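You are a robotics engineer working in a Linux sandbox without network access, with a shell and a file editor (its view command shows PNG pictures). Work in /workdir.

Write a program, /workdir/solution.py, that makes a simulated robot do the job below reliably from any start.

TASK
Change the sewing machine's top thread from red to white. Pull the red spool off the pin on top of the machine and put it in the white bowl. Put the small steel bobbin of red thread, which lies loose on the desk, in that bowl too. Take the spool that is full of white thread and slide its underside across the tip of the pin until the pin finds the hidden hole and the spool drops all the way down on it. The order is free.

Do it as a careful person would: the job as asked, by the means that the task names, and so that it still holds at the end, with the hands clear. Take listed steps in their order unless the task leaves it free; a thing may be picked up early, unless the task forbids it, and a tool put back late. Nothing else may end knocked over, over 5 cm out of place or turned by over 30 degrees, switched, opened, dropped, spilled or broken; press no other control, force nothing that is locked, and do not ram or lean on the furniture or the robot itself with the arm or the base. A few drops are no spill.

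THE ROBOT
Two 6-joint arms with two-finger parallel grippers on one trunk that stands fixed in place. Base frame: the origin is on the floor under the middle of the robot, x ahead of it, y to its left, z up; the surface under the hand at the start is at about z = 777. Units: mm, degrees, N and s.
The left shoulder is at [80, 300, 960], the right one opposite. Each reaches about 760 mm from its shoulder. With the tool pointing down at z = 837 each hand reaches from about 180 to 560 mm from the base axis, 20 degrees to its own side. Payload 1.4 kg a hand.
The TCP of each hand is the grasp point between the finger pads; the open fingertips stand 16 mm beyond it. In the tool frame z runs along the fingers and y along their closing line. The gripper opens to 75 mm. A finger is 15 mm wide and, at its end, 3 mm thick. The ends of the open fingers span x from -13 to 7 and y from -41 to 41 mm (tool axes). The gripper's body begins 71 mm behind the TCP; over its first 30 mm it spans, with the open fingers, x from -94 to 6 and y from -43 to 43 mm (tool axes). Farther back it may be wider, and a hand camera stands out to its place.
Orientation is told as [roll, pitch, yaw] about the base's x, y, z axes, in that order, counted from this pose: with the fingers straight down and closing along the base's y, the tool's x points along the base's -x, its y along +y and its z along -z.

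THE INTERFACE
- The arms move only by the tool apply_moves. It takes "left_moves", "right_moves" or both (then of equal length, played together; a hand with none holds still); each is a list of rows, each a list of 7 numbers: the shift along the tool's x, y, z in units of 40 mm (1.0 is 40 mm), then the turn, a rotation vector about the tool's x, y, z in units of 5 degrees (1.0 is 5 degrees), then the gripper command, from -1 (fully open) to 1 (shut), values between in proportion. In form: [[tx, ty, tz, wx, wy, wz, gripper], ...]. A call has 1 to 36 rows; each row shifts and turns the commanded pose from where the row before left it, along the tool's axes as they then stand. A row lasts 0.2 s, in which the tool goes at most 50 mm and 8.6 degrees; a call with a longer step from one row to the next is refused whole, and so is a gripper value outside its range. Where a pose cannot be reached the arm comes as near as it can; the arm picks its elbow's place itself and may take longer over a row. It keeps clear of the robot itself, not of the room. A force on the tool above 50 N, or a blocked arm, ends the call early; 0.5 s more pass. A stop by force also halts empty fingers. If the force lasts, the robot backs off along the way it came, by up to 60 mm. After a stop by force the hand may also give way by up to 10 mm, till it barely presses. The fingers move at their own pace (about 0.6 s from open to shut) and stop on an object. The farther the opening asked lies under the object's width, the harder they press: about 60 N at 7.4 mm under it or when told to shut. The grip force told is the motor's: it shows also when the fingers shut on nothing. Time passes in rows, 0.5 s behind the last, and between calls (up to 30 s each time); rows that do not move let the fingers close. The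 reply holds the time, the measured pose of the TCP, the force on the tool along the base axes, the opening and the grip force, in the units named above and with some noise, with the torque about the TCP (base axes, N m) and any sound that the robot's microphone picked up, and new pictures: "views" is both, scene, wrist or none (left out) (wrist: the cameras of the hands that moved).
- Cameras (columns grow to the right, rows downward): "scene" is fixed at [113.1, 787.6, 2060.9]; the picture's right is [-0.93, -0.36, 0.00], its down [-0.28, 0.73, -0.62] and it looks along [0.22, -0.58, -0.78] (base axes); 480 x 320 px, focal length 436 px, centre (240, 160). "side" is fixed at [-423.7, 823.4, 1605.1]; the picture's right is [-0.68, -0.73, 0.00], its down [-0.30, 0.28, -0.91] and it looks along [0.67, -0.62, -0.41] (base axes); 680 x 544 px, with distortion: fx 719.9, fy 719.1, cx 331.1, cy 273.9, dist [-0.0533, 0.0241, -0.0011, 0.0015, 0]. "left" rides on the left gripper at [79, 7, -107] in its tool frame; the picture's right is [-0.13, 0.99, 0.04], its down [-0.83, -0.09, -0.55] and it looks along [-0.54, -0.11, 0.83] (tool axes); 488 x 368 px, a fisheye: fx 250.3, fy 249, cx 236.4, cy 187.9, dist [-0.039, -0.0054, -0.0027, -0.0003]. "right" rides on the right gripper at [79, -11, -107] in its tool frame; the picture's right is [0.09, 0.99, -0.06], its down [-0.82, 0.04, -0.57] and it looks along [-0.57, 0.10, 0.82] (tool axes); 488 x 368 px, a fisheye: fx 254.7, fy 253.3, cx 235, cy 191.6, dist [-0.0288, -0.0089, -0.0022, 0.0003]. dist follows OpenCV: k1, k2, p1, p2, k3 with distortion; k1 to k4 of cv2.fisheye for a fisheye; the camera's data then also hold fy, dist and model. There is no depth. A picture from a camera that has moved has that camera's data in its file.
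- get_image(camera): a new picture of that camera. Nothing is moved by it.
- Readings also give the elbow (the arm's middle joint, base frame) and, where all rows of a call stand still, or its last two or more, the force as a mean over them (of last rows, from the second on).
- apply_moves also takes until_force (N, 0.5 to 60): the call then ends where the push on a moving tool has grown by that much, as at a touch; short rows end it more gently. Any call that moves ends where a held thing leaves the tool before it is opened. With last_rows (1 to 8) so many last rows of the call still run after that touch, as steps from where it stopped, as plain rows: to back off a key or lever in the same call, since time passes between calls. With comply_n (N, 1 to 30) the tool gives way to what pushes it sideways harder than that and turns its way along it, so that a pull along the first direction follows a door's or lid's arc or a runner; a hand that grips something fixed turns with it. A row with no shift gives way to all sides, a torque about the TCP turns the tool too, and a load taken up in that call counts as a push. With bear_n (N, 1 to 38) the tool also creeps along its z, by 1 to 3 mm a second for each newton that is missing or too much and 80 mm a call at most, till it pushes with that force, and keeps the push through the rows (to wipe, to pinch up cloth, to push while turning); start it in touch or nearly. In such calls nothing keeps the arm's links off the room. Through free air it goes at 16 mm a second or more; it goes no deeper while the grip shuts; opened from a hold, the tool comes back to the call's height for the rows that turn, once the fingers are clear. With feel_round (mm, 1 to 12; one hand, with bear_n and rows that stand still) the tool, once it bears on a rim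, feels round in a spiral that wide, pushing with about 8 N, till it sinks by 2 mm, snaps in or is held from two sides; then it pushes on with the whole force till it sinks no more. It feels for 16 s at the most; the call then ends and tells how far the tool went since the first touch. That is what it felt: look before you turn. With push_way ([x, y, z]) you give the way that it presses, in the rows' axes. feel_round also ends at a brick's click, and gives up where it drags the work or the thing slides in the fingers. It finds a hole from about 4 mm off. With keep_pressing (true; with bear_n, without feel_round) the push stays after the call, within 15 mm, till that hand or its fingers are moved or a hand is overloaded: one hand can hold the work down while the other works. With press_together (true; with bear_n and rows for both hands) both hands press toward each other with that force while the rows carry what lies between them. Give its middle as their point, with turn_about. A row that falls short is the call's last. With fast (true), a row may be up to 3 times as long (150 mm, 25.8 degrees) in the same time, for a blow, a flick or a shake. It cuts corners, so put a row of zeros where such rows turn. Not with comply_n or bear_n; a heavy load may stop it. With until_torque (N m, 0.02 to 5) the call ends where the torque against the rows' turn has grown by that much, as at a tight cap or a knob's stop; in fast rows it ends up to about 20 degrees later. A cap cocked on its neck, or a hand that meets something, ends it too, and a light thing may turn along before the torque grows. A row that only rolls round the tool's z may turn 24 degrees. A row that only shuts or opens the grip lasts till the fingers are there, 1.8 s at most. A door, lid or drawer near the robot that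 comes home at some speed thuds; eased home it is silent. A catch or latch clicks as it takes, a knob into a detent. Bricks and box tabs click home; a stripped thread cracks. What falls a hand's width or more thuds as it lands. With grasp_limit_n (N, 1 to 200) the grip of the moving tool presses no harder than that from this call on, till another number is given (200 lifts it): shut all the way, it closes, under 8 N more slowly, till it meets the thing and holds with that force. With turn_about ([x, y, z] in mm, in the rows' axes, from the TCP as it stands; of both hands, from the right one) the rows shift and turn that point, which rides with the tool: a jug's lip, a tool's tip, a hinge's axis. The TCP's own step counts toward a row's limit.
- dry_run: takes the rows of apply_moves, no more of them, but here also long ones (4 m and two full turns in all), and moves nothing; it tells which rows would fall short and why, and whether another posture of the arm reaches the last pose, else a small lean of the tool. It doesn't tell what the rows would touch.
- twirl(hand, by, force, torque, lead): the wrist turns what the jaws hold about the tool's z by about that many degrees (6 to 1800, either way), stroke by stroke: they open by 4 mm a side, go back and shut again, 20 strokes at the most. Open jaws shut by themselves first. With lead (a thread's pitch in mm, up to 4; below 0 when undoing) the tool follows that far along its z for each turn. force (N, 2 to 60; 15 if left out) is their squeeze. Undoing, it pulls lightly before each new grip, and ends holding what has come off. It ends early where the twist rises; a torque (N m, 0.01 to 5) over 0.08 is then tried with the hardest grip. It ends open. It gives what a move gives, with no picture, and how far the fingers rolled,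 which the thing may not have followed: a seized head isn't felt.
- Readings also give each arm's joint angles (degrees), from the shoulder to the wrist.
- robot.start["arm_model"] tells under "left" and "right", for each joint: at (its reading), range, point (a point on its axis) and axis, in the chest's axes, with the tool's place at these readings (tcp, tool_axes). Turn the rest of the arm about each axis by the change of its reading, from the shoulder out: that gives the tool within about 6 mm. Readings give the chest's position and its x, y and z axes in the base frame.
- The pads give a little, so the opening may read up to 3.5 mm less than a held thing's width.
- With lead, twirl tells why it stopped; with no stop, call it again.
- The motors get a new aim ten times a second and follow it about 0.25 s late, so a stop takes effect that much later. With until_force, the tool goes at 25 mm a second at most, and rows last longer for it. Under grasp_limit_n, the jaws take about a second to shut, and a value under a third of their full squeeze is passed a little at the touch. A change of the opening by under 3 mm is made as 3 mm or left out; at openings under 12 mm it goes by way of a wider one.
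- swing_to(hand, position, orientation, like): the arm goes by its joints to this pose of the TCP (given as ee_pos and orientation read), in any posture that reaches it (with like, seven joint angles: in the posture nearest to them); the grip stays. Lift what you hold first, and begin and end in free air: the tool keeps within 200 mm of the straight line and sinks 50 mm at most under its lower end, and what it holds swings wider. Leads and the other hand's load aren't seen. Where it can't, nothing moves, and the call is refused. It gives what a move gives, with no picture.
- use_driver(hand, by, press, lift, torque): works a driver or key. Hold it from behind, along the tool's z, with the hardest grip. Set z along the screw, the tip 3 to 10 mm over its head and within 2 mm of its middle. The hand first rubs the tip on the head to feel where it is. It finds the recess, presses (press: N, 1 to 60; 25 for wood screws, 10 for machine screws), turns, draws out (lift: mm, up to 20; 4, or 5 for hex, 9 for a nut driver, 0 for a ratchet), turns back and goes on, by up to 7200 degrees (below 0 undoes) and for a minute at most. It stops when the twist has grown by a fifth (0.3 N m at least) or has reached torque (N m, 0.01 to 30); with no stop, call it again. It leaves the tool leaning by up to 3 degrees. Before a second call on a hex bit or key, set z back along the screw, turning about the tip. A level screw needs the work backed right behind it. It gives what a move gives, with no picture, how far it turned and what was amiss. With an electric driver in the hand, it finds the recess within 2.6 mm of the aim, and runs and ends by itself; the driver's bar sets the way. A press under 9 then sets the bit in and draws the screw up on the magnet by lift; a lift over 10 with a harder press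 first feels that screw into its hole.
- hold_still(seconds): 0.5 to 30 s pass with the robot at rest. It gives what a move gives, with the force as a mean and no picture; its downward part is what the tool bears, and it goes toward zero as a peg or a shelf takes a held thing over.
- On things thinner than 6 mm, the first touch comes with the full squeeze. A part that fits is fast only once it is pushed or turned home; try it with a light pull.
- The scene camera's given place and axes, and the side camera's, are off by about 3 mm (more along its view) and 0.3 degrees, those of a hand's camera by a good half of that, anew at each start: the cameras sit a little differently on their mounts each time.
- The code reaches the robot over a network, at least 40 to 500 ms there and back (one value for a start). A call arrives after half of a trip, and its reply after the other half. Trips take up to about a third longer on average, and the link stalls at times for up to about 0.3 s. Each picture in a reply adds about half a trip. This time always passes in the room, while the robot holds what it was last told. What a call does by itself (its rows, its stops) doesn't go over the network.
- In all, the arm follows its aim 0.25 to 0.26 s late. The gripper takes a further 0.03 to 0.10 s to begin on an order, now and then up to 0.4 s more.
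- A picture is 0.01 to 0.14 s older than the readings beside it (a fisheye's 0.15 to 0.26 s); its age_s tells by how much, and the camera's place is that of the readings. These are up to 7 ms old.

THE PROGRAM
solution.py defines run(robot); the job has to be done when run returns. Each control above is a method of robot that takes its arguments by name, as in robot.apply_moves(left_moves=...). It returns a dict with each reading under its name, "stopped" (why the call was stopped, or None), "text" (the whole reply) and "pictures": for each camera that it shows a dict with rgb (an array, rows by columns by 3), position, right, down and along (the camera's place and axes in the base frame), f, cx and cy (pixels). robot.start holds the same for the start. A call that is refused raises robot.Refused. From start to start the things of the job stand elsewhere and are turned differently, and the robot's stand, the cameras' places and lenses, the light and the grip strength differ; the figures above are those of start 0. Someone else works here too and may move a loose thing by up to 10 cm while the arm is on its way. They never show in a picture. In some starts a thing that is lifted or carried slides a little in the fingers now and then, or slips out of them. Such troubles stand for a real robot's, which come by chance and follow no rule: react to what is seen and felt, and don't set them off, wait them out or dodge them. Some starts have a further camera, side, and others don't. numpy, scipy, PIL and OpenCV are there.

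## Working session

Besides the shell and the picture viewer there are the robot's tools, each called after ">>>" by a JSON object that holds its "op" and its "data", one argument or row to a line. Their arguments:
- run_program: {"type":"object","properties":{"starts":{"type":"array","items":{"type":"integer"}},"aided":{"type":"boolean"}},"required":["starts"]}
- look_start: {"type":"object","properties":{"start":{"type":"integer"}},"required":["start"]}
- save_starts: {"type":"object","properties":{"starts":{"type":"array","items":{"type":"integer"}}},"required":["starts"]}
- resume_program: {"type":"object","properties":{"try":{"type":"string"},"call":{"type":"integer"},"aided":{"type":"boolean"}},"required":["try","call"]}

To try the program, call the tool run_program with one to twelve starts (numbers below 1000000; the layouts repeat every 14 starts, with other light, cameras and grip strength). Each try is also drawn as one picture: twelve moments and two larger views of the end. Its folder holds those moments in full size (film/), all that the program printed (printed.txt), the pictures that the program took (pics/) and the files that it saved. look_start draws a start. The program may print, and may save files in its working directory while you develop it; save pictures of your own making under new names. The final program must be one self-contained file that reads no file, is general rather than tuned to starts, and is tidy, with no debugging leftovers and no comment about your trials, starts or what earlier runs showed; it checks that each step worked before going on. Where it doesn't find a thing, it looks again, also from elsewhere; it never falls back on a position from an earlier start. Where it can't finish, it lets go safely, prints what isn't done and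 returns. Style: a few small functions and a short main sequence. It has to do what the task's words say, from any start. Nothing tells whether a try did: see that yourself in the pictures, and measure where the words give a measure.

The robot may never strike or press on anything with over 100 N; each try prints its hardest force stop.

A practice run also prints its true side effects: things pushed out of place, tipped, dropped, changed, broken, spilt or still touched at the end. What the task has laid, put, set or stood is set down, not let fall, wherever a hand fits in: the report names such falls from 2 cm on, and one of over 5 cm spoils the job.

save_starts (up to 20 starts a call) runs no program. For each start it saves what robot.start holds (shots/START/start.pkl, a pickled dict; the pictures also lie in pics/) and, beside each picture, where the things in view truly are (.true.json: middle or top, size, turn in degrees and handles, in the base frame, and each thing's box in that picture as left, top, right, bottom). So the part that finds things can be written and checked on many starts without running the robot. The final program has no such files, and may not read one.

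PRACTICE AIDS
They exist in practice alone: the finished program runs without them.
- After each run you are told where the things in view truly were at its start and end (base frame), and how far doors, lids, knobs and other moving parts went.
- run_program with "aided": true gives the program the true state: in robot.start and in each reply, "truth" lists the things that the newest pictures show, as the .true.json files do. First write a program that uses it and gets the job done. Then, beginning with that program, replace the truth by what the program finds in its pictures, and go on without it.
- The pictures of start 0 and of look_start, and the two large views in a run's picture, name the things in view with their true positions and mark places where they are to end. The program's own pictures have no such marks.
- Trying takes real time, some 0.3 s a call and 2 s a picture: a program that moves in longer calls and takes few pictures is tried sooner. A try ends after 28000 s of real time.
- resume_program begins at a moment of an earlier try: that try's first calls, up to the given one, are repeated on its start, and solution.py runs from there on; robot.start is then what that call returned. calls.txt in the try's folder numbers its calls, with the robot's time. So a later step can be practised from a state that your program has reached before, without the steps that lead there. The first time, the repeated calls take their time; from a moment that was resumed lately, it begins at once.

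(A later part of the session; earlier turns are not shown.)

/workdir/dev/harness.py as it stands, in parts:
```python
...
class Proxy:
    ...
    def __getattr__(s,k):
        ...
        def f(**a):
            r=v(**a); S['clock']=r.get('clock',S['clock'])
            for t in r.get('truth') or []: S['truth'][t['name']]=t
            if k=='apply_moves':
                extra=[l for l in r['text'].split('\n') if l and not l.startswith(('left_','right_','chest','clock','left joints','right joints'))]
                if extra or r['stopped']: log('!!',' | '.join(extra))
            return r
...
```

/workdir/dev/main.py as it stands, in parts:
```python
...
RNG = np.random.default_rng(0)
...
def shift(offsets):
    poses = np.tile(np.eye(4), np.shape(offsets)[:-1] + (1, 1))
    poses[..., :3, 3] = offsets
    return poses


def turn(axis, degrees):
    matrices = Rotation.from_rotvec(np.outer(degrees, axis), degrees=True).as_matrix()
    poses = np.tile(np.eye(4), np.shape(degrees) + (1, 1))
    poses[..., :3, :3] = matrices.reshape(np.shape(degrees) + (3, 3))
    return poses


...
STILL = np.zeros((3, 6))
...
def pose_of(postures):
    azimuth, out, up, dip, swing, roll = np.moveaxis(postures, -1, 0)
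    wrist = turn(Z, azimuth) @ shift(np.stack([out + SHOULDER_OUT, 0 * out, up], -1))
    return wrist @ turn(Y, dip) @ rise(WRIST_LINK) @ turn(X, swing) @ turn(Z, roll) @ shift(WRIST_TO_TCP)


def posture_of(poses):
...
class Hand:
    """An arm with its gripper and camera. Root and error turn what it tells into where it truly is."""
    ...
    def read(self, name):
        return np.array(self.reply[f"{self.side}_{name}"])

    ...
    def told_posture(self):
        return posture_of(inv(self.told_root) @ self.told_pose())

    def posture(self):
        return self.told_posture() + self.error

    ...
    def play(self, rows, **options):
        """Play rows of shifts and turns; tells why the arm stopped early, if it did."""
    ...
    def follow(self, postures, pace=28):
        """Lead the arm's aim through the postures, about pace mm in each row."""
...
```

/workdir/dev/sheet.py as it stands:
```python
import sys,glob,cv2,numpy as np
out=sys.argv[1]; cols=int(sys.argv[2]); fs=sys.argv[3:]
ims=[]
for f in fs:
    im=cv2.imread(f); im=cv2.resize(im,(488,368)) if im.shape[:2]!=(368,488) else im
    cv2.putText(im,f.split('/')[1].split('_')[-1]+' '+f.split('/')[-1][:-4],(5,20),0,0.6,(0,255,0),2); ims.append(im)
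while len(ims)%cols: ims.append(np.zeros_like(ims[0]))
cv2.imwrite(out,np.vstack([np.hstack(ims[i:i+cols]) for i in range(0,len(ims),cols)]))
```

>>> {"op": "run_program", "data": {
  "starts": [0,1,2,9,12,13],
  "aided": true
}}

```text
start 0: the program ran to its end; ended at 338 s after 155 calls; force stops 0; side effects: none; picture: runs/016_start0/film.png
truly, at the start (base frame, mm): red thread spool middle [607.0, 18.0, 1099.0], turned -2.0 degrees; button bowl middle [505.0, -251.0, 799.0], turned -78.0 degrees; red bobbin middle [454.0, -43.0, 783.0], turned 15.0 degrees; white thread spool middle [459.0, 370.0, 803.0], turned 83.0 degrees; spool pin top [607.0, 18.0, 1073.0], turned -2.0 degrees; bobbin cover middle [534.0, 286.0, 853.0], slid to 0.0 (shut 0.0, open 33.0); soft tape measure middle [329.0, 401.0, 778.0], its own corners [[316.0, -379.0, 778.0], [358.0, 1180.0, 778.0], [341.0, 1180.0, 778.0], [299.0, -379.0, 778.0]], 100% lying open; start button middle [543.0, 288.0, 954.0], slid to -0.0 (shut 0.0, open 3.0); reverse button middle [543.0, 288.0, 995.0], slid to -0.0 (shut 0.0, open 3.0); needle bar middle [608.0, 282.0, 921.0], slid to 0.1 (shut 0.0, open 29.0); presser foot middle [622.0, 283.0, 887.0], slid to 8.3 (shut 0.0, open 8.0); presser foot lever middle [623.0, 205.0, 957.0], turned to 38.0 degrees (shut 0.0, open 38.0); blue test strip middle [477.0, 533.0, 778.0], its own corners [[396.0, 480.0, 778.0], [562.0, 491.0, 778.0], [558.0, 584.0, 778.0], [392.0, 573.0, 778.0]], 100% lying open; sewing machine middle [600.0, 144.0, 951.0], turned -92.0 degrees; speed slider middle [502.0, 42.0, 824.0], slid to 0.0 (shut 0.0, open 42.0); sewing machine power switch middle [560.0, -59.0, 808.0], slid to 0.0 (shut 0.0, open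 10.0)
truly, at the end (base frame, mm): red thread spool middle [497.0, -252.0, 804.0], turned -44.0 degrees; button bowl middle [504.0, -251.0, 799.0], turned -78.0 degrees; red bobbin middle [528.0, -250.0, 790.0], turned -4.0 degrees; white thread spool middle [606.0, 18.0, 1099.0], turned 43.0 degrees; spool pin top [607.0, 18.0, 1073.0], turned -2.0 degrees; reverse button middle [543.0, 288.0, 995.0], slid to -0.0 (shut 0.0, open 3.0); start button middle [543.0, 288.0, 954.0], slid to -0.0 (shut 0.0, open 3.0); needle bar middle [608.0, 282.0, 921.0], slid to 0.1 (shut 0.0, open 29.0); bobbin cover middle [534.0, 286.0, 853.0], slid to 0.0 (shut 0.0, open 33.0); presser foot middle [622.0, 283.0, 887.0], slid to 8.3 (shut 0.0, open 8.0); soft tape measure middle [329.0, 401.0, 778.0], its own corners [[316.0, -379.0, 778.0], [358.0, 1180.0, 778.0], [341.0, 1180.0, 778.0], [299.0, -379.0, 778.0]], 100% lying open; sewing machine middle [600.0, 144.0, 951.0], turned -92.0 degrees; stitch pattern dial middle [517.0, 14.0, 998.0], turned to -35.0 degrees (shut -35.0, open 35.0); hand wheel middle [595.0, -73.0, 1014.0], turned to -0.0 degrees (shut 0.0, open 360.0); blue test strip middle [477.0, 533.0, 778.0], its own corners [[396.0, 480.0, 778.0], [562.0, 491.0, 778.0], [558.0, 584.0, 778.0], [392.0, 573.0, 778.0]], 100% lying open; stitch length dial middle [517.0, 14.0, 917.0], turned to -20.0 degrees (shut -60.0, open 60.0)
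truly, parts that move: bobbin cover slides from 0 (shut) to 33 (open) mm: 0 at the start, 0 to 0 on the way, 0 at the end; start button slides from 0 (shut) to 3 (open) mm: -0 at the start, -0 to -0 on the way, -0 at the end; reverse button slides from 0 (shut) to 3 (open) mm: -0 at the start, -0 to -0 on the way, -0 at the end; needle bar slides from 0 (shut) to 29 (open) mm: 0.1 at the start, 0.1 to 0.1 on the way, 0.1 at the end; presser foot slides from 0 (shut) to 8 (open) mm: 8.3 at the start, 8.3 to 8.3 on the way, 8.3 at the end; presser foot lever turns from 0 (shut) to 38 (open) degrees: 38 at the start, 38 to 38 on the way, 38 at the end; speed slider slides from 0 (shut) to 42 (open) mm: 0 at the start, 0 to 0 on the way, 0 at the end; sewing machine power switch slides from 0 (shut) to 10 (open) mm: 0 at the start, 0 to 0 on the way, 0 at the end
[True, True, True]

start 1: the program ran to its end; ended at 419 s after 217 calls; force stops 1, the hardest at 97 N; side effects: none; picture: runs/016_start1/film.png
truly, at the start (base frame, mm): red thread spool middle [636.0, -1.0, 1031.0], turned -3.0 degrees; button bowl middle [439.0, -257.0, 749.0], turned -74.0 degrees; red bobbin middle [486.0, 80.0, 734.0], turned 24.0 degrees; white thread spool middle [517.0, 265.0, 753.0], turned 44.0 degrees; spool pin top [636.0, -1.0, 1006.0], turned -3.0 degrees; soft tape measure middle [383.0, 363.0, 729.0], its own corners [[354.0, -368.0, 729.0], [427.0, 1093.0, 729.0], [411.0, 1094.0, 729.0], [338.0, -367.0, 729.0]], 100% lying open; start button middle [582.0, 252.0, 894.0], slid to -0.0 (shut 0.0, open 3.0); bobbin cover middle [573.0, 251.0, 799.0], slid to 0.0 (shut 0.0, open 31.0); needle bar middle [642.0, 246.0, 864.0], slid to 0.1 (shut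 0.0, open 27.0); presser foot middle [655.0, 247.0, 831.0], slid to 7.8 (shut 0.0, open 8.0); blue test strip middle [524.0, 484.0, 729.0], its own corners [[447.0, 436.0, 729.0], [603.0, 443.0, 729.0], [601.0, 530.0, 729.0], [445.0, 523.0, 729.0]], 100% lying open; presser foot lever middle [654.0, 173.0, 897.0], turned to 38.0 degrees (shut 0.0, open 38.0); sewing machine middle [632.0, 116.0, 892.0], turned -93.0 degrees; hand wheel middle [622.0, -87.0, 951.0], turned to 0.0 degrees (shut 0.0, open 360.0); speed slider middle [538.0, 23.0, 772.0], slid to 0.0 (shut 0.0, open 39.0); stitch length dial middle [551.0, -4.0, 860.0], turned to -20.0 degrees (shut -60.0, open 60.0)
truly, at the end (base frame, mm): red thread spool middle [433.0, -259.0, 754.0], turned -53.0 degrees; button bowl middle [439.0, -257.0, 749.0], turned -74.0 degrees; red bobbin middle [460.0, -262.0, 741.0], turned 7.0 degrees; white thread spool middle [635.0, -1.0, 1031.0], turned 42.0 degrees; spool pin top [636.0, -1.0, 1006.0], turned -3.0 degrees; bobbin cover middle [573.0, 251.0, 799.0], slid to 0.0 (shut 0.0, open 31.0); hand wheel middle [622.0, -87.0, 951.0], turned to -0.0 degrees (shut 0.0, open 360.0); soft tape measure middle [383.0, 363.0, 729.0], its own corners [[354.0, -368.0, 729.0], [427.0, 1093.0, 729.0], [411.0, 1094.0, 729.0], [338.0, -367.0, 729.0]], 100% lying open; presser foot middle [655.0, 247.0, 831.0], slid to 7.8 (shut 0.0, open 8.0); stitch pattern dial middle [551.0, -4.0, 935.0], turned to -35.0 degrees (shut -35.0, open 35.0); sewing machine middle [632.0, 116.0, 892.0], turned -93.0 degrees; blue test strip middle [524.0, 484.0, 729.0], its own corners [[447.0, 436.0, 729.0], [603.0, 443.0, 729.0], [601.0, 530.0, 729.0], [445.0, 523.0, 729.0]], 100% lying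 open
truly, parts that move: start button slides from 0 (shut) to 3 (open) mm: -0 at the start, -0 to -0 on the way, -0 at the end; bobbin cover slides from 0 (shut) to 31 (open) mm: 0 at the start, 0 to 0 on the way, 0 at the end; needle bar slides from 0 (shut) to 27 (open) mm: 0.1 at the start, 0.1 to 0.1 on the way, 0.1 at the end; presser foot slides from 0 (shut) to 8 (open) mm: 7.8 at the start, 7.8 to 7.8 on the way, 7.8 at the end; presser foot lever turns from 0 (shut) to 38 (open) degrees: 38 at the start, 37.9 to 38 on the way, 37.9 at the end; hand wheel turns from 0 (shut) to 360 (open) degrees: 0 at the start, 0 to 0 on the way, -0 at the end; speed slider slides from 0 (shut) to 39 (open) mm: 0 at the start, 0 to 0 on the way, 0 at the end; stitch length dial turns from -60 (shut) to 60 (open) degrees: -20 at the start, -20 to -20 on the way, -20 at the end
Trying again: the pin has not found the hole
[True, True, True]

start 2: the program ran to its end; ended at 367 s after 189 calls; force stops 0; side effects: none; picture: runs/016_start2/film.png
truly, at the start (base frame, mm): red thread spool middle [703.0, -447.0, 1141.0], turned -45.0 degrees; button bowl middle [349.0, -537.0, 830.0], turned -115.0 degrees; red bobbin middle [556.0, -231.0, 814.0], turned -22.0 degrees; white thread spool middle [641.0, -202.0, 835.0], turned -68.0 degrees; spool pin top [703.0, -447.0, 1114.0], turned -45.0 degrees; speed slider middle [640.0, -355.0, 857.0], slid to 0.0 (shut 0.0, open 43.0); stitch length dial middle [631.0, -387.0, 953.0], turned to -20.0 degrees (shut -60.0, open 60.0); stitch pattern dial middle [631.0, -387.0, 1036.0], turned to -35.0 degrees (shut -35.0, open 35.0); hand wheel middle [628.0, -507.0, 1053.0], turned to 0.0 degrees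 (shut 0.0, open 360.0); sewing machine middle [785.0, -347.0, 988.0], turned -135.0 degrees
truly, at the end (base frame, mm): red thread spool middle [341.0, -528.0, 836.0], turned -100.0 degrees; button bowl middle [347.0, -536.0, 830.0], turned -115.0 degrees; red bobbin middle [366.0, -552.0, 822.0], turned -67.0 degrees; white thread spool middle [687.0, -442.0, 1141.0], turned -86.0 degrees; spool pin top [703.0, -447.0, 1114.0], turned -45.0 degrees; stitch pattern dial middle [631.0, -387.0, 1036.0], turned to -35.0 degrees (shut -35.0, open 35.0); hand wheel middle [628.0, -507.0, 1053.0], turned to 0.0 degrees (shut 0.0, open 360.0); stitch length dial middle [631.0, -387.0, 953.0], turned to -20.0 degrees (shut -60.0, open 60.0); speed slider middle [640.0, -355.0, 857.0], slid to 0.0 (shut 0.0, open 43.0); sewing machine power switch middle [612.0, -471.0, 840.0], slid to 0.0 (shut 0.0, open 11.0); sewing machine middle [785.0, -347.0, 988.0], turned -135.0 degrees
truly, parts that move: speed slider slides from 0 (shut) to 43 (open) mm: 0 at the start, 0 to 0 on the way, 0 at the end; stitch length dial turns from -60 (shut) to 60 (open) degrees: -20 at the start, -20 to -20 on the way, -20 at the end; stitch pattern dial turns from -35 (shut) to 35 (open) degrees: -35 at the start, -35 to -35 on the way, -35 at the end; hand wheel turns from 0 (shut) to 360 (open) degrees: 0 at the start, 0 to 0 on the way, 0 at the end; presser foot lever turns from 0 (shut) to 38 (open) degrees: 38 at the start, 37.9 to 38 on the way, 37.9 at the end; sewing machine power switch slides from 0 (shut) to 11 (open) mm: 0 at the start, 0 to 0 on the way, 0 at the end; reverse button slides from 0 (shut) to 3 (open) mm: -0 at the start, -0 to -0 on the way, -0 at the end; start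 button slides from 0 (shut) to 3 (open) mm: -0 at the start, -0 to -0 on the way, -0 at the end
Trying again: the pin has not found the hole
[True, True, True]

start 9: the program ran to its end; ended at 541 s after 373 calls; force stops 1, the hardest at 88 N; side effects: none; picture: runs/016_start9/film.png
truly, at the start (base frame, mm): red thread spool middle [744.0, 297.0, 1112.0], turned 39.0 degrees; button bowl middle [795.0, 59.0, 810.0], turned 82.0 degrees; red bobbin middle [617.0, 88.0, 794.0], turned -86.0 degrees; white thread spool middle [527.0, 296.0, 814.0], turned 40.0 degrees; spool pin top [744.0, 297.0, 1086.0], turned 39.0 degrees; soft tape measure middle [281.0, 403.0, 789.0], its own corners [[785.0, -196.0, 789.0], [-210.0, 1012.0, 789.0], [-223.0, 1001.0, 789.0], [772.0, -206.0, 789.0]], 100% lying open; bobbin cover middle [512.0, 451.0, 864.0], slid to 0.0 (shut 0.0, open 33.0); start button middle [518.0, 459.0, 966.0], slid to -0.0 (shut 0.0, open 3.0); reverse button middle [518.0, 459.0, 1007.0], slid to -0.0 (shut 0.0, open 3.0); speed slider middle [648.0, 246.0, 835.0], slid to 0.0 (shut 0.0, open 42.0); needle bar middle [570.0, 498.0, 933.0], slid to 0.1 (shut 0.0, open 29.0); presser foot middle [580.0, 507.0, 898.0], slid to 8.3 (shut 0.0, open 8.0); sewing machine middle [656.0, 387.0, 963.0], turned -51.0 degrees; presser foot lever middle [632.0, 449.0, 969.0], turned to 38.0 degrees (shut 0.0, open 38.0); stitch length dial middle [678.0, 234.0, 929.0], turned to -20.0 degrees (shut -60.0, open 60.0); stitch pattern dial middle [678.0, 234.0, 1009.0], turned to -35.0 degrees (shut -35.0, open 35.0)
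truly, at the end (base frame, mm): red thread spool middle [437.0, 289.0, 801.0], turned 132.0 degrees; button bowl middle [795.0, 59.0, 810.0], turned 82.0 degrees; red bobbin middle [816.0, 51.0, 801.0], turned -89.0 degrees; white thread spool middle [743.0, 299.0, 1112.0], turned 165.0 degrees; spool pin top [744.0, 297.0, 1086.0], turned 39.0 degrees; reverse button middle [518.0, 459.0, 1007.0], slid to -0.0 (shut 0.0, open 3.0); start button middle [518.0, 459.0, 966.0], slid to -0.0 (shut 0.0, open 3.0); bobbin cover middle [512.0, 451.0, 864.0], slid to 0.0 (shut 0.0, open 33.0); stitch pattern dial middle [678.0, 234.0, 1009.0], turned to -35.0 degrees (shut -35.0, open 35.0); sewing machine middle [656.0, 387.0, 963.0], turned -51.0 degrees; soft tape measure middle [281.0, 403.0, 789.0], its own corners [[785.0, -196.0, 789.0], [-210.0, 1012.0, 789.0], [-223.0, 1001.0, 789.0], [772.0, -206.0, 789.0]], 100% lying open; stitch length dial middle [678.0, 234.0, 929.0], turned to -20.0 degrees (shut -60.0, open 60.0); speed slider middle [648.0, 246.0, 835.0], slid to 0.0 (shut 0.0, open 42.0); blue test strip middle [306.0, 601.0, 789.0], its own corners [[279.0, 508.0, 789.0], [398.0, 625.0, 789.0], [333.0, 692.0, 789.0], [215.0, 575.0, 789.0]], 100% lying open
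truly, parts that move: bobbin cover slides from 0 (shut) to 33 (open) mm: 0 at the start, 0 to 0 on the way, 0 at the end; start button slides from 0 (shut) to 3 (open) mm: -0 at the start, -0 to -0 on the way, -0 at the end; reverse button slides from 0 (shut) to 3 (open) mm: -0 at the start, -0 to -0 on the way, -0 at the end; speed slider slides from 0 (shut) to 42 (open) mm: 0 at the start, 0 to 0 on the way, 0 at the end; needle bar slides from 0 (shut) to 29 (open) mm: 0.1 at the start, 0.1 to 0.1 on the way, 0.1 at the end; presser foot slides from 0 (shut) to 8 (open) mm: 8.3 at the start, 8.3 to 8.3 on the way, 8.3 at the end; presser foot lever turns from 0 (shut) to 38 (open) degrees: 38 at the start, 38 to 38 on the way, 38 at the end; stitch length dial turns from -60 (shut) to 60 (open) degrees: -20 at the start, -20 to -20 on the way, -20 at the end
Trying again: the bowl is no longer there
Trying again: the bowl does not stay in place
Trying again: the bowl is no longer there
Trying again: the bobbin is no longer there
Trying again: the bowl is no longer there
Trying again: the bowl is no longer there
Trying again: the bowl is no longer there
Trying again: the bowl is no longer there
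Trying again: the bowl is no longer there
Trying again: the bowl is no longer there
Trying again: no hand reaches there
[True, False, True]

start 12: the program ran to its end; ended at 324 s after 168 calls; force stops 0; side effects: none; picture: runs/016_start12/film.png
truly, at the start (base frame, mm): red thread spool middle [595.0, 563.0, 1129.0], turned 40.0 degrees; button bowl middle [724.0, 252.0, 820.0], turned -128.0 degrees; red bobbin middle [499.0, 340.0, 804.0], turned -53.0 degrees; white thread spool middle [255.0, 687.0, 824.0], turned -117.0 degrees; spool pin top [595.0, 563.0, 1103.0], turned 40.0 degrees; speed slider middle [497.0, 509.0, 846.0], slid to 0.0 (shut 0.0, open 43.0); stitch length dial middle [528.0, 497.0, 942.0], turned to -20.0 degrees (shut -60.0, open 60.0); stitch pattern dial middle [528.0, 497.0, 1025.0], turned to -35.0 degrees (shut -35.0, open 35.0); sewing machine power switch middle [610.0, 471.0, 830.0], slid to 0.0 (shut 0.0, open 11.0); hand wheel middle [647.0, 483.0, 1042.0], turned to -0.0 degrees (shut 0.0, open 360.0); sewing machine middle [504.0, 654.0, 977.0], turned -50.0 degrees; bobbin cover middle [356.0, 719.0, 876.0], slid to 0.0 (shut 0.0, open 34.0); start button middle [362.0, 726.0, 980.0], slid to -0.0 (shut 0.0, open 3.0)
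truly, at the end (base frame, mm): red thread spool middle [723.0, 267.0, 821.0], turned 97.0 degrees; button bowl middle [725.0, 252.0, 820.0], turned -128.0 degrees; red bobbin middle [749.0, 252.0, 811.0], turned -61.0 degrees; white thread spool middle [594.0, 561.0, 1129.0], turned -165.0 degrees; spool pin top [595.0, 563.0, 1103.0], turned 40.0 degrees; stitch pattern dial middle [528.0, 497.0, 1025.0], turned to -35.0 degrees (shut -35.0, open 35.0); stitch length dial middle [528.0, 497.0, 942.0], turned to -20.0 degrees (shut -60.0, open 60.0); hand wheel middle [647.0, 483.0, 1042.0], turned to -0.0 degrees (shut 0.0, open 360.0); speed slider middle [497.0, 509.0, 846.0], slid to 0.0 (shut 0.0, open 43.0); sewing machine middle [504.0, 654.0, 977.0], turned -50.0 degrees; reverse button middle [362.0, 726.0, 1022.0], slid to -0.0 (shut 0.0, open 3.0); sewing machine power switch middle [610.0, 471.0, 830.0], slid to 0.0 (shut 0.0, open 11.0); start button middle [362.0, 726.0, 980.0], slid to -0.0 (shut 0.0, open 3.0); bobbin cover middle [356.0, 719.0, 876.0], slid to 0.0 (shut 0.0, open 34.0); needle bar middle [415.0, 767.0, 946.0], slid to 0.1 (shut 0.0, open 30.0)
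truly, parts that move: speed slider slides from 0 (shut) to 43 (open) mm: 0 at the start, 0 to 0 on the way, 0 at the end; stitch length dial turns from -60 (shut) to 60 (open) degrees: -20 at the start, -20 to -20 on the way, -20 at the end; stitch pattern dial turns from -35 (shut) to 35 (open) degrees: -35 at the start, -35 to -35 on the way, -35 at the end; sewing machine power switch slides from 0 (shut) to 11 (open) mm: 0 at the start, 0 to 0 on the way, 0 at the end; hand wheel turns from 0 (shut) to 360 (open) degrees: -0 at the start, -0 to -0 on the way, -0 at the end; bobbin cover slides from 0 (shut) to 34 (open) mm: 0 at the start, 0 to 0 on the way, 0 at the end; start button slides from 0 (shut) to 3 (open) mm: -0 at the start, -0 to -0 on the way, -0 at the end; reverse button slides from 0 (shut) to 3 (open) mm: -0 at the start, -0 to -0 on the way, -0 at the end
[True, True, True]

start 13: the program ran to its end; ended at 346 s after 181 calls; force stops 0; side effects: none; picture: runs/016_start13/film.png
truly, at the start (base frame, mm): red thread spool middle [762.0, -191.0, 1121.0], turned -7.0 degrees; button bowl middle [604.0, -430.0, 813.0], turned 46.0 degrees; red bobbin middle [552.0, -130.0, 797.0], turned 111.0 degrees; white thread spool middle [625.0, -77.0, 817.0], turned 94.0 degrees; spool pin top [762.0, -191.0, 1094.0], turned -7.0 degrees; soft tape measure middle [513.0, 224.0, 791.0], its own corners [[428.0, -570.0, 791.0], [615.0, 1017.0, 791.0], [598.0, 1019.0, 791.0], [411.0, -568.0, 791.0]], 100% lying open; stitch length dial middle [669.0, -188.0, 934.0], turned to -20.0 degrees (shut -60.0, open 60.0); speed slider middle [657.0, -158.0, 838.0], slid to 0.0 (shut 0.0, open 43.0); blue test strip middle [677.0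, 346.0, 791.0], its own corners [[589.0, 300.0, 791.0], [760.0, 295.0, 791.0], [764.0, 390.0, 791.0], [594.0, 395.0, 791.0]], 100% lying open; stitch pattern dial middle [669.0, -188.0, 1016.0], turned to -35.0 degrees (shut -35.0, open 35.0); hand wheel middle [741.0, -284.0, 1033.0], turned to 0.0 degrees (shut 0.0, open 360.0); bobbin cover middle [713.0, 88.0, 868.0], slid to 0.0 (shut 0.0, open 34.0); start button middle [722.0, 89.0, 972.0], slid to -0.0 (shut 0.0, open 3.0); reverse button middle [722.0, 89.0, 1014.0], slid to -0.0 (shut 0.0, open 3.0); sewing machine middle [767.0, -63.0, 969.0], turned -97.0 degrees
truly, at the end (base frame, mm): red thread spool middle [598.0, -429.0, 819.0], turned -82.0 degrees; button bowl middle [604.0, -430.0, 813.0], turned 46.0 degrees; red bobbin middle [626.0, -439.0, 804.0], turned 93.0 degrees; white thread spool middle [762.0, -192.0, 1121.0], turned 123.0 degrees; spool pin top [762.0, -191.0, 1094.0], turned -7.0 degrees; stitch pattern dial middle [669.0, -188.0, 1016.0], turned to -35.0 degrees (shut -35.0, open 35.0); hand wheel middle [741.0, -284.0, 1033.0], turned to 0.0 degrees (shut 0.0, open 360.0); stitch length dial middle [669.0, -188.0, 934.0], turned to -20.0 degrees (shut -60.0, open 60.0); soft tape measure middle [513.0, 224.0, 791.0], its own corners [[428.0, -570.0, 791.0], [615.0, 1017.0, 791.0], [598.0, 1019.0, 791.0], [411.0, -568.0, 791.0]], 100% lying open; speed slider middle [657.0, -158.0, 838.0], slid to 0.0 (shut 0.0, open 43.0)
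truly, parts that move: stitch length dial turns from -60 (shut) to 60 (open) degrees: -20 at the start, -20 to -20 on the way, -20 at the end; speed slider slides from 0 (shut) to 43 (open) mm: 0 at the start, 0 to 0 on the way, 0 at the end; stitch pattern dial turns from -35 (shut) to 35 (open) degrees: -35 at the start, -35 to -35 on the way, -35 at the end; hand wheel turns from 0 (shut) to 360 (open) degrees: 0 at the start, 0 to 0 on the way, 0 at the end; bobbin cover slides from 0 (shut) to 34 (open) mm: 0 at the start, 0 to 0 on the way, 0 at the end; start button slides from 0 (shut) to 3 (open) mm: -0 at the start, -0 to -0 on the way, -0 at the end; reverse button slides from 0 (shut) to 3 (open) mm: -0 at the start, -0 to -0 on the way, -0 at the end; presser foot lever turns from 0 (shut) to 38 (open) degrees: 38 at the start, 38 to 38 on the way, 38 at the end
[True, True, True]
```

```bash
cd /workdir
for s in 1 9; do echo == $s; grep -n -B7 -A4 "stopped in\|TROUBLE follow" runs/016_start$s/log.txt | grep -v "sank and bears" | sed 's/  */ /g' | cut -c1-230 | head -34; done
```

```text
== 1
201- 373 fit v50 pin 0.57 off [3.8 2.5 2.4] turn -0.2 dist 159
202- 373 goal 0.74 [ 623. -7.9 1038.9] tilt 57 hd -28
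203- 378 move l [ 619.6 -6.1 1090.8] tilt 65 hd -28 err [-0.7 0.4 0.4] F [ 3.6 -2.6 0.3] gap 23.6
204- 399 !! the left tool went since the first touch: [0.4, 0.1, -1.2]
205- 399 felt [ 623.6 -4.7 1055.8] tilt 70 hd -28 [-7.4 2.7 3.8]
206- 404 move l [ 623.6 -4.7 1046.9] tilt 70 hd -28 err [ 0.7 -0.5 4.8] F [-5.4 2.7 11.2] gap 23.6
207- 404 let_go
208: 405 !! stops so far: 1, the hardest at 97 N | stopped in row 2 (left hand): the force on the tool passed its limit at 97 N (the readings are from after the stop); the commanded pose is now the measured one
209- 405 grip l 39.6 gap 39.4 0.0
210- 407 !! stops so far: 1, the hardest at 97 N
211- 407 move l [ 626.6 -7. 1075.1] tilt 67 hd -28 err [-1.7 1. 0.5] F [-7.9 5.3 -4.1] gap 39.4
212- 409 !! stops so far: 1, the hardest at 97 N
== 9
329- 467 move l [469.2 253.9 868.3] tilt 5 hd 37 err [1.6 0.1 1.9] F [ 1.1 -0.1 1.4] gap 52.4
330- 467 desk v95 white spool 0.69 [462.2 251.5 800.9] tilt 90 hd 36 off [-0.7 2.3] dz -4.0
331- 467 grip? 0.94 l [468.4 256.1 805.8] tilt 5 hd 36
332- 470 move l [468.4 256.1 836.8] tilt 5 hd 36 err [-1.8 -0.3 -3.2] F [-0.1 0.3 -0.6] gap 52.2
333- 470 desk v96 white spool 0.66 [463.4 251.2 800.9] tilt 90 hd 37 off [ 1.1 -0.3] dz -4.0
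334- 470 grip? 0.95 l [469.6 255.8 805.8] tilt 5 hd 37
335- 475 move l [469.6 255.8 805.8] tilt 5 hd 37 err [-2.2 -0.4 24.3] F [-3.8 -0.3 29.1] gap 52.5
336: 476 !! stops so far: 1, the hardest at 88 N | stopped in row 1 (left hand): the force on the tool passed its limit at 88 N (the readings are from after the stop); the commanded pose is now the measured one
337- 476 grip l 0 gap 36.3 0.1
338- 478 !! stops so far: 1, the hardest at 88 N
339- 479 !! stops so far: 1, the hardest at 88 N
340- 479 move l [469.6 255.8 867.8] tilt 5 hd 37 err [ 0.8 -0.5 2.4] F [-5.1 -0.9 -2.2] gap 25.4
```

```bash
cd /workdir && sed -i "s/'left joints','right joints'/'left joints','right joints','stops so far'/" dev/harness.py; sed -n 148,207p runs/016_start1/log.txt | sed 's/  */ /g' | grep -v "^ *[0-9]* goal" | cut -c1-150; python3 dev/sheet.py dev/s.png 3 runs/016_start1/o_0{41,42,43,52}.png runs/016_start9/o_09{5,6}.png
```

```text
 258 move l [440.2 306.2 744.6] tilt 24 hd 43 err [-0.9 -0.2 -0.9] F [-4.4 -1.5 1.4] gap 24.9
 258 let_go
 260 grip l 40.9 gap 40.9 0.0
 263 move l [439.5 306.2 805.8] tilt 25 hd 44 err [-0.2 -0.4 -2.4] F [ 5.6 0.5 -3.5] gap 40.9
 265 grip l 52 gap 51.9 0.0
 265 desk v37 white spool 0.76 [433.6 299.7 733.1] tilt 90 hd 42 off [-2.5 -3.7] dz 4.0
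 265 grip? 1.32 l [440.5 305.9 738.5] tilt 25 hd 42
 265 pick white spool
 265 grip? 1.32 l [440.5 305.9 738.5] tilt 25 hd 42
 269 move l [440.5 305.9 800.5] tilt 25 hd 42 err [ 0.3 -0.5 0.2] F [2.5 0.2 0.1] gap 51.9
 269 desk v38 white spool 0.76 [433.1 298.7 733.1] tilt 90 hd 42 off [-0.5 -1. ] dz 4.0
 269 grip? 1.44 l [440. 304.9 738.5] tilt 25 hd 42
 272 move l [440. 304.9 769.5] tilt 25 hd 42 err [ 1.2 -0.1 2.5] F [-3.6 -0.6 2.5] gap 51.9
 272 desk v39 white spool 0.76 [432.9 298.3 733.1] tilt 90 hd 42 off [-0.2 -0.5] dz 4.0
 272 grip? 1.44 l [439.8 304.4 738.5] tilt 25 hd 42
 276 move l [439.8 304.4 738.5] tilt 25 hd 42 err [-0.9 0.2 -1.5] F [-6.8 -1.9 1.4] gap 51.9
 277 grip l 0 gap 23.6 49.9
 280 move l [439.8 304.4 800.5] tilt 25 hd 42 err [ 0.6 -0.2 0.2] F [ 4.3 1. -2.4] gap 23.6
 280 fit v40 white spool 0.50 off [0.8 2.1 2.2] turn 2.5 dist 137
 289 move l [ 629.2 -7. 1087.5] tilt 67 hd -35 err [ 0.5 -0.8 -2.1] F [ 8.8 -4. 4.7] gap 23.6
 289 fit v41 white spool 0.27 off [ 3.5 -0.5 -8.1] turn -6.7 dist 139
 289 fit v41 pin 0.58 off [ 3.3 -0.9 2.2] turn -0.1 dist 137
 293 move l [ 623.5 -5.8 1089.9] tilt 66 hd -38 err [ 0.1 0.5 -0.5] F [0.2 0.8 1. ] gap 23.6
 306 !! the left tool went since the first touch: [11.7, -6.3, -45.4]
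 306 felt [ 640.3 -14.1 1037.7] tilt 72 hd -39 [ 5.5 -4.1 3.6]
 310 move l [ 640.3 -14.1 1100.9] tilt 72 hd -39 err [ 0.6 1.8 -2.3] F [ 5.4 -4. 0.7] gap 23.6
 310 fit v44 white spool 0.27 off [ 5. -0. 1.1] turn -0.8 dist 144
 310 fit v44 pin 0.44 off [-0.2 6. 5. ] turn -0.3 dist 130
 315 move l [ 622.9 -2. 1091.9] tilt 66 hd -33 err [-0. -0.1 -0.2] F [-5.2 3. -2.8] gap 23.6
 336 !! the left tool went since the first touch: [-2.4, 1.7, -1.5]
 336 felt [ 621.7 2.2 1079.1] tilt 76 hd -34 [-7.3 2.2 4.3]
 341 move l [ 621.7 2.2 1102.8] tilt 76 hd -34 err [-2.2 1.6 2.8] F [ 7.9 -4.2 2.2] gap 23.6
 341 fit v47 white spool 0.29 off [1.7 0.7 0.4] turn -2.3 dist 146
 341 fit v47 pin 0.44 off [0.6 1.2 4.2] turn -0.1 dist 148
 350 move l [ 623.4 -6.4 1092.1] tilt 66 hd -29 err [ 0.1 -0.1 -3.7] F [-3. 1. -3.] gap 23.6
 364 !! the left tool went since the first touch: [8.9, -3.0, -25.6]
 364 felt [ 635.5 -11.1 1058.9] tilt 73 hd -29 [ 3.1 -1.4 3.9]
 369 move l [ 635.5 -11.1 1102.3] tilt 73 hd -29 err [ 0.5 -0. 3.3] F [ 4.9 -3. 0.7] gap 23.6
 369 TROUBLE put_on_pin the pin has not found the hole
 369 recover white spool
 369 grip r 52 gap 51.6 0.0
 369 survey
 369 put_on_pin white spool
 369 fetch white spool
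 373 move l [ 618.8 -3. 1098. ] tilt 66 hd -25 err [-1.1 0.7 2.7] F [-11.7 8. -6.5] gap 23.6
 373 fit v50 white spool 0.30 off [ 0.4 -0.9 -0.2] turn -0.8 dist 147
 373 fit v50 pin 0.57 off [3.8 2.5 2.4] turn -0.2 dist 159
 378 move l [ 619.6 -6.1 1090.8] tilt 65 hd -28 err [-0.7 0.4 0.4] F [ 3.6 -2.6 0.3] gap 23.6
 399 !! the left tool went since the first touch: [0.4, 0.1, -1.2]
 399 felt [ 623.6 -4.7 1055.8] tilt 70 hd -28 [-7.4 2.7 3.8]
 404 move l [ 623.6 -4.7 1046.9] tilt 70 hd -28 err [ 0.7 -0.5 4.8] F [-5.4 2.7 11.2] gap 23.6
 404 let_go
```

View /workdir/dev/s.png

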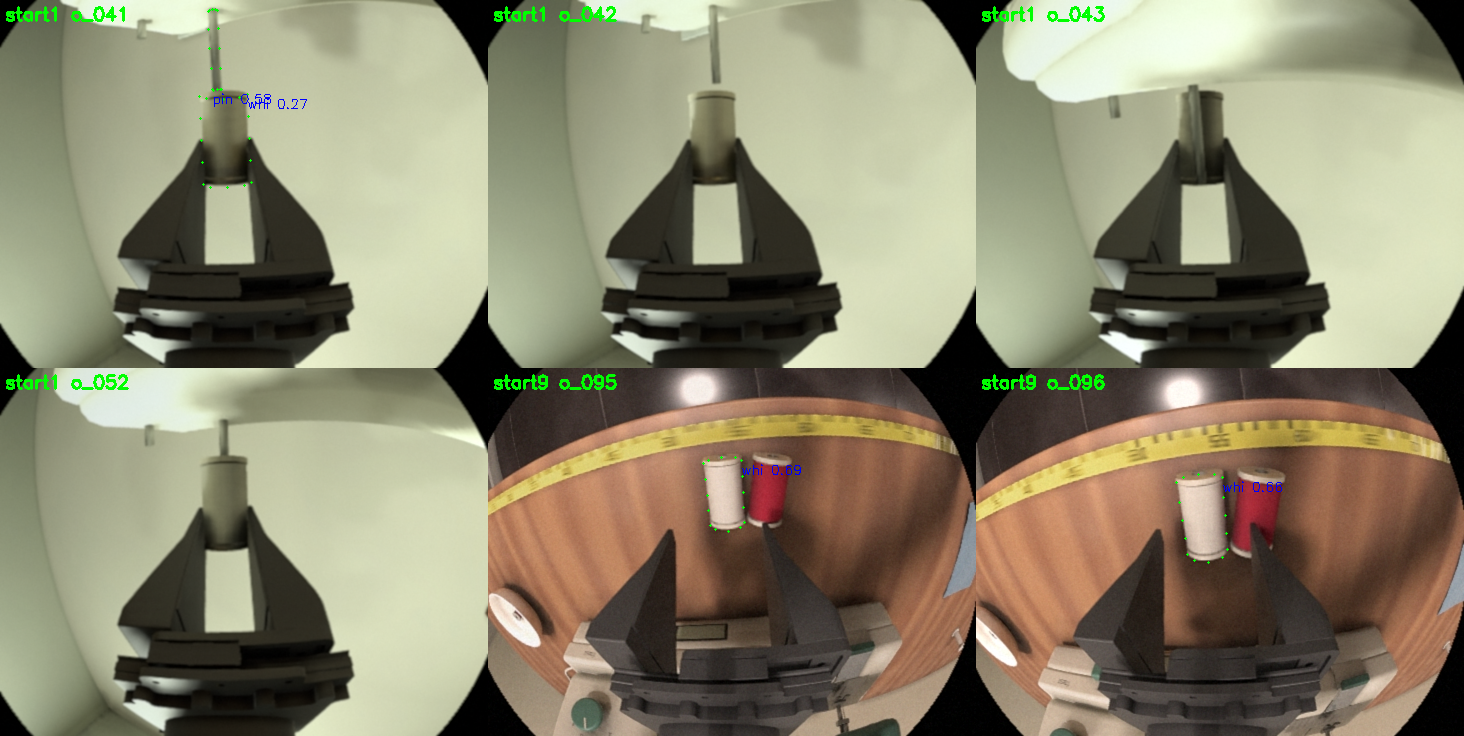

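```bash
cd /workdir
for s in 0 2 9 12 13; do echo == $s; awk '/ pin 0/{f=1} f' runs/016_start$s/log.txt | grep -v " goal \|grip \|survey\|recover\|fetch\|let_go" | sed 's/  */ /g; s/the left tool went since the first touch//; s/the right tool went since the first touch//' | cut -c1-110 | head -30; done
```

```text
== 0
 289 fit v37 pin 0.61 off [0. 0.1 2.4] turn -0.2 dist 138
 295 move l [ 600.8 21.8 1156.2] tilt 70 hd -26 err [-0.5 -0. 0.4] F [ 4.6 -3. 3.1] gap 25.4
 319 !! : [0.1, 0.0, -0.2]
 319 felt [ 602.9 20.9 1097.6] tilt 73 hd -26 [ 1.2 -0.6 4. ]
 321 move l [ 602.9 20.9 1109.5] tilt 73 hd -26 err [ 0.1 0.3 -2.9] F [-7.1 2.5 -5.1] gap 25.4
 325 move l [ 602.8 20.5 1169.2] tilt 72 hd -26 err [-0.3 -0.6 1.4] F [-11.7 6.6 -8.9] gap 41.3
 329 fit v40 white spool 0.31 off [-1.2 -0.8 0.9] turn 0.5 dist 151
 331 move l [ 591.1 28.5 1156.7] tilt 68 hd -27 err [-0.5 -1.3 -0.5] F [-11.9 5.1 -9.5] gap 52.4
 338 end cpu 63
== 2
 220 fit v30 pin 0.59 off [-2.4 -2.8 0.3] turn -0.1 dist 122
 228 move r [ 684. -436.4 1201.5] tilt 86 hd -18 err [-0.8 0.5 -0.1] F [-1.5 0.9 -2.9] gap 26.0
 251 !! : [-1.3, 0.2, -0.8]
 251 felt [ 679.3 -434.9 1192.7] tilt 83 hd -17 [-6.4 1.2 1.7]
 258 move r [ 679.3 -434.9 1208.7] tilt 83 hd -17 err [ 1.8 -1. -4.9] F [ 9.5 -1.2 2.8] gap 26.0
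 258 fit v33 white spool 0.31 off [0.9 0.7 0.1] turn -0.0 dist 144
 258 fit v33 pin 0.60 off [-0.4 -1.7 1.1] turn -0.2 dist 120
 267 move r [ 679. -436.2 1202.2] tilt 86 hd -25 err [ 0.1 0.7 -3.2] F [ 6.1 -1.6 2.1] gap 26.0
 291 !! : [-1.3, 0.2, -1.0]
 291 felt [ 671.9 -435.8 1190.7] tilt 85 hd -25 [-5. 1.6 2.5]
 297 move r [ 671.9 -435.8 1209.5] tilt 85 hd -25 err [ 2.1 0.1 -5.4] F [ 6.7 -1. 2.5] gap 26.0
 297 fit v36 white spool 0.31 off [5.5 0.2 1.2] turn 2.3 dist 149
 297 fit v36 pin 0.62 off [-0.1 -1.8 1.4] turn -0.1 dist 127
 301 move r [ 683.5 -438.8 1200.5] tilt 86 hd -21 err [ 0.5 -0.8 -0.2] F [-11.5 2.1 -7.3] gap 26.0
 322 !! : [0.4, -0.4, -0.7]
 322 felt [ 691.8 -443.7 1167.4] tilt 87 hd -18 [-2. 2.8 2.7]
 330 move r [ 691.8 -443.7 1207.9] tilt 87 hd -18 err [ 0.8 -0.2 -1.3] F [-9.1 2.1 -6.1] gap 26.0
 330 TROUBLE put_on_pin the pin has not found the hole
 330 put_on_pin white spool
 333 move r [ 680.6 -436.9 1204.4] tilt 86 hd -23 err [1.3 0.1 0.9] F [-11.1 0.9 -5.6] gap 26.0
 333 fit v39 white spool 0.35 off [-1.7 -0.3 0.5] turn 4.0 dist 148
 333 fit v39 pin 0.59 off [-2.3 -2.6 0.3] turn -0.3 dist 130
 337 move r [ 680.9 -435.8 1197.8] tilt 88 hd -19 err [0.4 0.6 0.3] F [ 0.6 0.8 -0.3] gap 26.0
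 350 felt [ 675.9 -437.4 1145.1] tilt 88 hd -18 [ 6.2 -1.4 4.1]
 356 move r [ 675.9 -437.4 1151.3] tilt 88 hd -18 err [-0.1 -0.2 -2. ] F [-4.2 0.8 -0.5] gap 26.0
 360 move r [ 675.8 -438. 1212.7] tilt 88 hd -19 err [0.8 0.2 1.3] F [-6. 1.4 -0.7] gap 42.0
 364 fit v42 white spool 0.27 off [-3.6 -0.2 -0.6] turn -0.9 dist 246
 367 end cpu 41
== 9
 488 fit v98 pin 0.65 off [-0.5 2. 2.1] turn -0.8 dist 115
 490 !! stops so far: 1, the hardest at 88 N
 491 !! stops so far: 1, the hardest at 88 N
 492 !! stops so far: 1, the hardest at 88 N
 492 !! stops so far: 1, the hardest at 88 N
 493 !! stops so far: 1, the hardest at 88 N
 494 !! stops so far: 1, the hardest at 88 N
 495 !! stops so far: 1, the hardest at 88 N
 496 !! stops so far: 1, the hardest at 88 N
 496 move l [ 738.8 286.3 1185.5] tilt 87 hd 21 err [-1. 0.5 2.7] F [10.3 -1.1 4.1] gap 25.4
 518 !! : [0.0, 0.6, -0.2] | stops so far: 1, the hardest at 88 N
 518 felt [ 734.3 285.5 1157.3] tilt 80 hd 19 [5.6 1.6 3.5]
 519 !! stops so far: 1, the hardest at 88 N
 520 !! stops so far: 1, the hardest at 88 N
 521 !! stops so far: 1, the hardest at 88 N
 522 !! stops so far: 1, the hardest at 88 N
 523 !! stops so far: 1, the hardest at 88 N
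 524 !! stops so far: 1, the hardest at 88 N
 524 move l [ 734.3 285.5 1140.2] tilt 80 hd 19 err [-1.6 -1.1 12.9] F [17.4 2.6 10.8] gap 25.4
 525 !! stops so far: 1, the hardest at 88 N
 527 !! stops so far: 1, the hardest at 88 N
 530 !! stops so far: 1, the hardest at 88 N
 531 !! stops so far: 1, the hardest at 88 N
 532 !! stops so far: 1, the hardest at 88 N
 532 move l [ 728.2 285.4 1161.1] tilt 87 hd 22 err [ 0.4 0.3 -0.8] F [ 8.6 -1.4 0.9] gap 41.4
 534 !! stops so far: 1, the hardest at 88 N
 538 !! stops so far: 1, the hardest at 88 N
 538 fit v101 white spool 0.31 off [ 1.5 0.1 -0.8] turn -0.4 dist 233
 541 !! stops so far: 1, the hardest at 88 N
 541 end cpu 93
== 12
 241 fit v33 pin 0.61 off [2.2 1.8 2.2] turn 0.7 dist 142
 250 move l [ 585. 550.8 1196.5] tilt 73 hd 25 err [-1.7 0.1 1.9] F [1.8 0.4 2.7] gap 26.0
 267 !! : [13.6, 7.0, -40.0]
 267 felt [ 598.6 560.6 1150.3] tilt 79 hd 24 [4.6 2.2 2.1]
 273 move l [ 598.6 560.6 1202.6] tilt 79 hd 24 err [ 1.3 0.8 -0.8] F [4.4 2.8 1.2] gap 26.0
 273 fit v36 white spool 0.30 off [ 1.4 0.7 -0.2] turn -0.9 dist 145
 273 fit v36 pin 0.59 off [-0.7 -0.1 3.8] turn 0.5 dist 118
 279 move l [ 577.3 548.7 1198.4] tilt 72 hd 30 err [ 0.3 -0.2 -0.6] F [-5.4 -1.5 -5.1] gap 26.0
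 302 !! : [1.6, 0.8, -16.8]
 302 felt [ 585. 553. 1136.4] tilt 74 hd 30 [-0.4 -0.1 3. ]
 308 move l [ 585. 553. 1150.4] tilt 74 hd 30 err [ 0.6 -0.1 -2.8] F [ 1.2 1.3 -1.5] gap 25.9
 313 move l [ 585.1 553. 1210.1] tilt 75 hd 30 err [-0.6 -0.5 -1.2] F [-10.4 -4.8 -9.7] gap 41.9
 319 fit v39 white spool 0.24 off [ 3. 0.2 -0.5] turn 0.8 dist 175
 321 move l [ 556.3 537.1 1193.8] tilt 70 hd 27 err [-2.2 0.5 -1.5] F [-6.2 -3.3 -6.5] gap 51.8
 324 end cpu 43
== 13
 287 fit v40 pin 0.61 off [-0.5 -0.6 2.2] turn -0.2 dist 110
 297 move r [ 753.4 -196.1 1186.4] tilt 87 hd 15 err [-0.3 -0.5 0. ] F [-10.6 -0.5 -6.6] gap 26.0
 319 !! : [-0.1, 0.2, -0.2]
 319 felt [ 755.5 -197. 1152.5] tilt 80 hd 15 [3.1 1.3 1.7]
 326 move r [ 755.5 -197. 1140.5] tilt 80 hd 15 err [-1.3 -0.2 9.1] F [7.8 2.7 8.6] gap 26.0
 334 move r [ 754.1 -195.8 1178.6] tilt 84 hd 16 err [-0. -1.3 4. ] F [15.2 2.3 4.3] gap 42.0
 339 fit v43 white spool 0.27 off [ 4. 0.9 -1.2] turn -1.2 dist 258
 346 end cpu 50
```

```bash
cd /workdir && cat > solution.py <<'E'
import sys,pickle
sys.path.insert(0, '/workdir/dev')
from main import *
def run(robot):
    D=[]
    for side in ('left','right'):
        h=Hand(robot,side); s=1 if side=='left' else -1
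        def rec(tag): D.append((side,tag,h.aim.copy(),h.told_posture(),h.read('joint angles'),h.read('ft_force'),h.read('wrist_torque')))
        rec('start')
        h.follow([h.posture() + (0, -100, 40, 0, 0, 0), h.rest]); rec('rest')
        for base in ([85*s,330,360,110,0,0],[85*s,270,230,165,0,0]):
            h.follow([base]); rec('base')
            P=pose_of(np.array(base,float))
            for i in range(22):
                T=shift(RNG.uniform(-14,14,3))@P@turn(X,RNG.uniform(-2,2))@turn(Y,RNG.uniform(-2,2))@turn(Z,RNG.uniform(-3,3))
                h.follow(posture_of(T),pace=10); rec('move')
                if i%6==0: h.play(STILL); rec('still')
        h.follow([h.rest+(75*s,0,0,0,0,0)])
    pickle.dump(D,open('lag.pkl','wb'))
E
```

```text
(no output)
```

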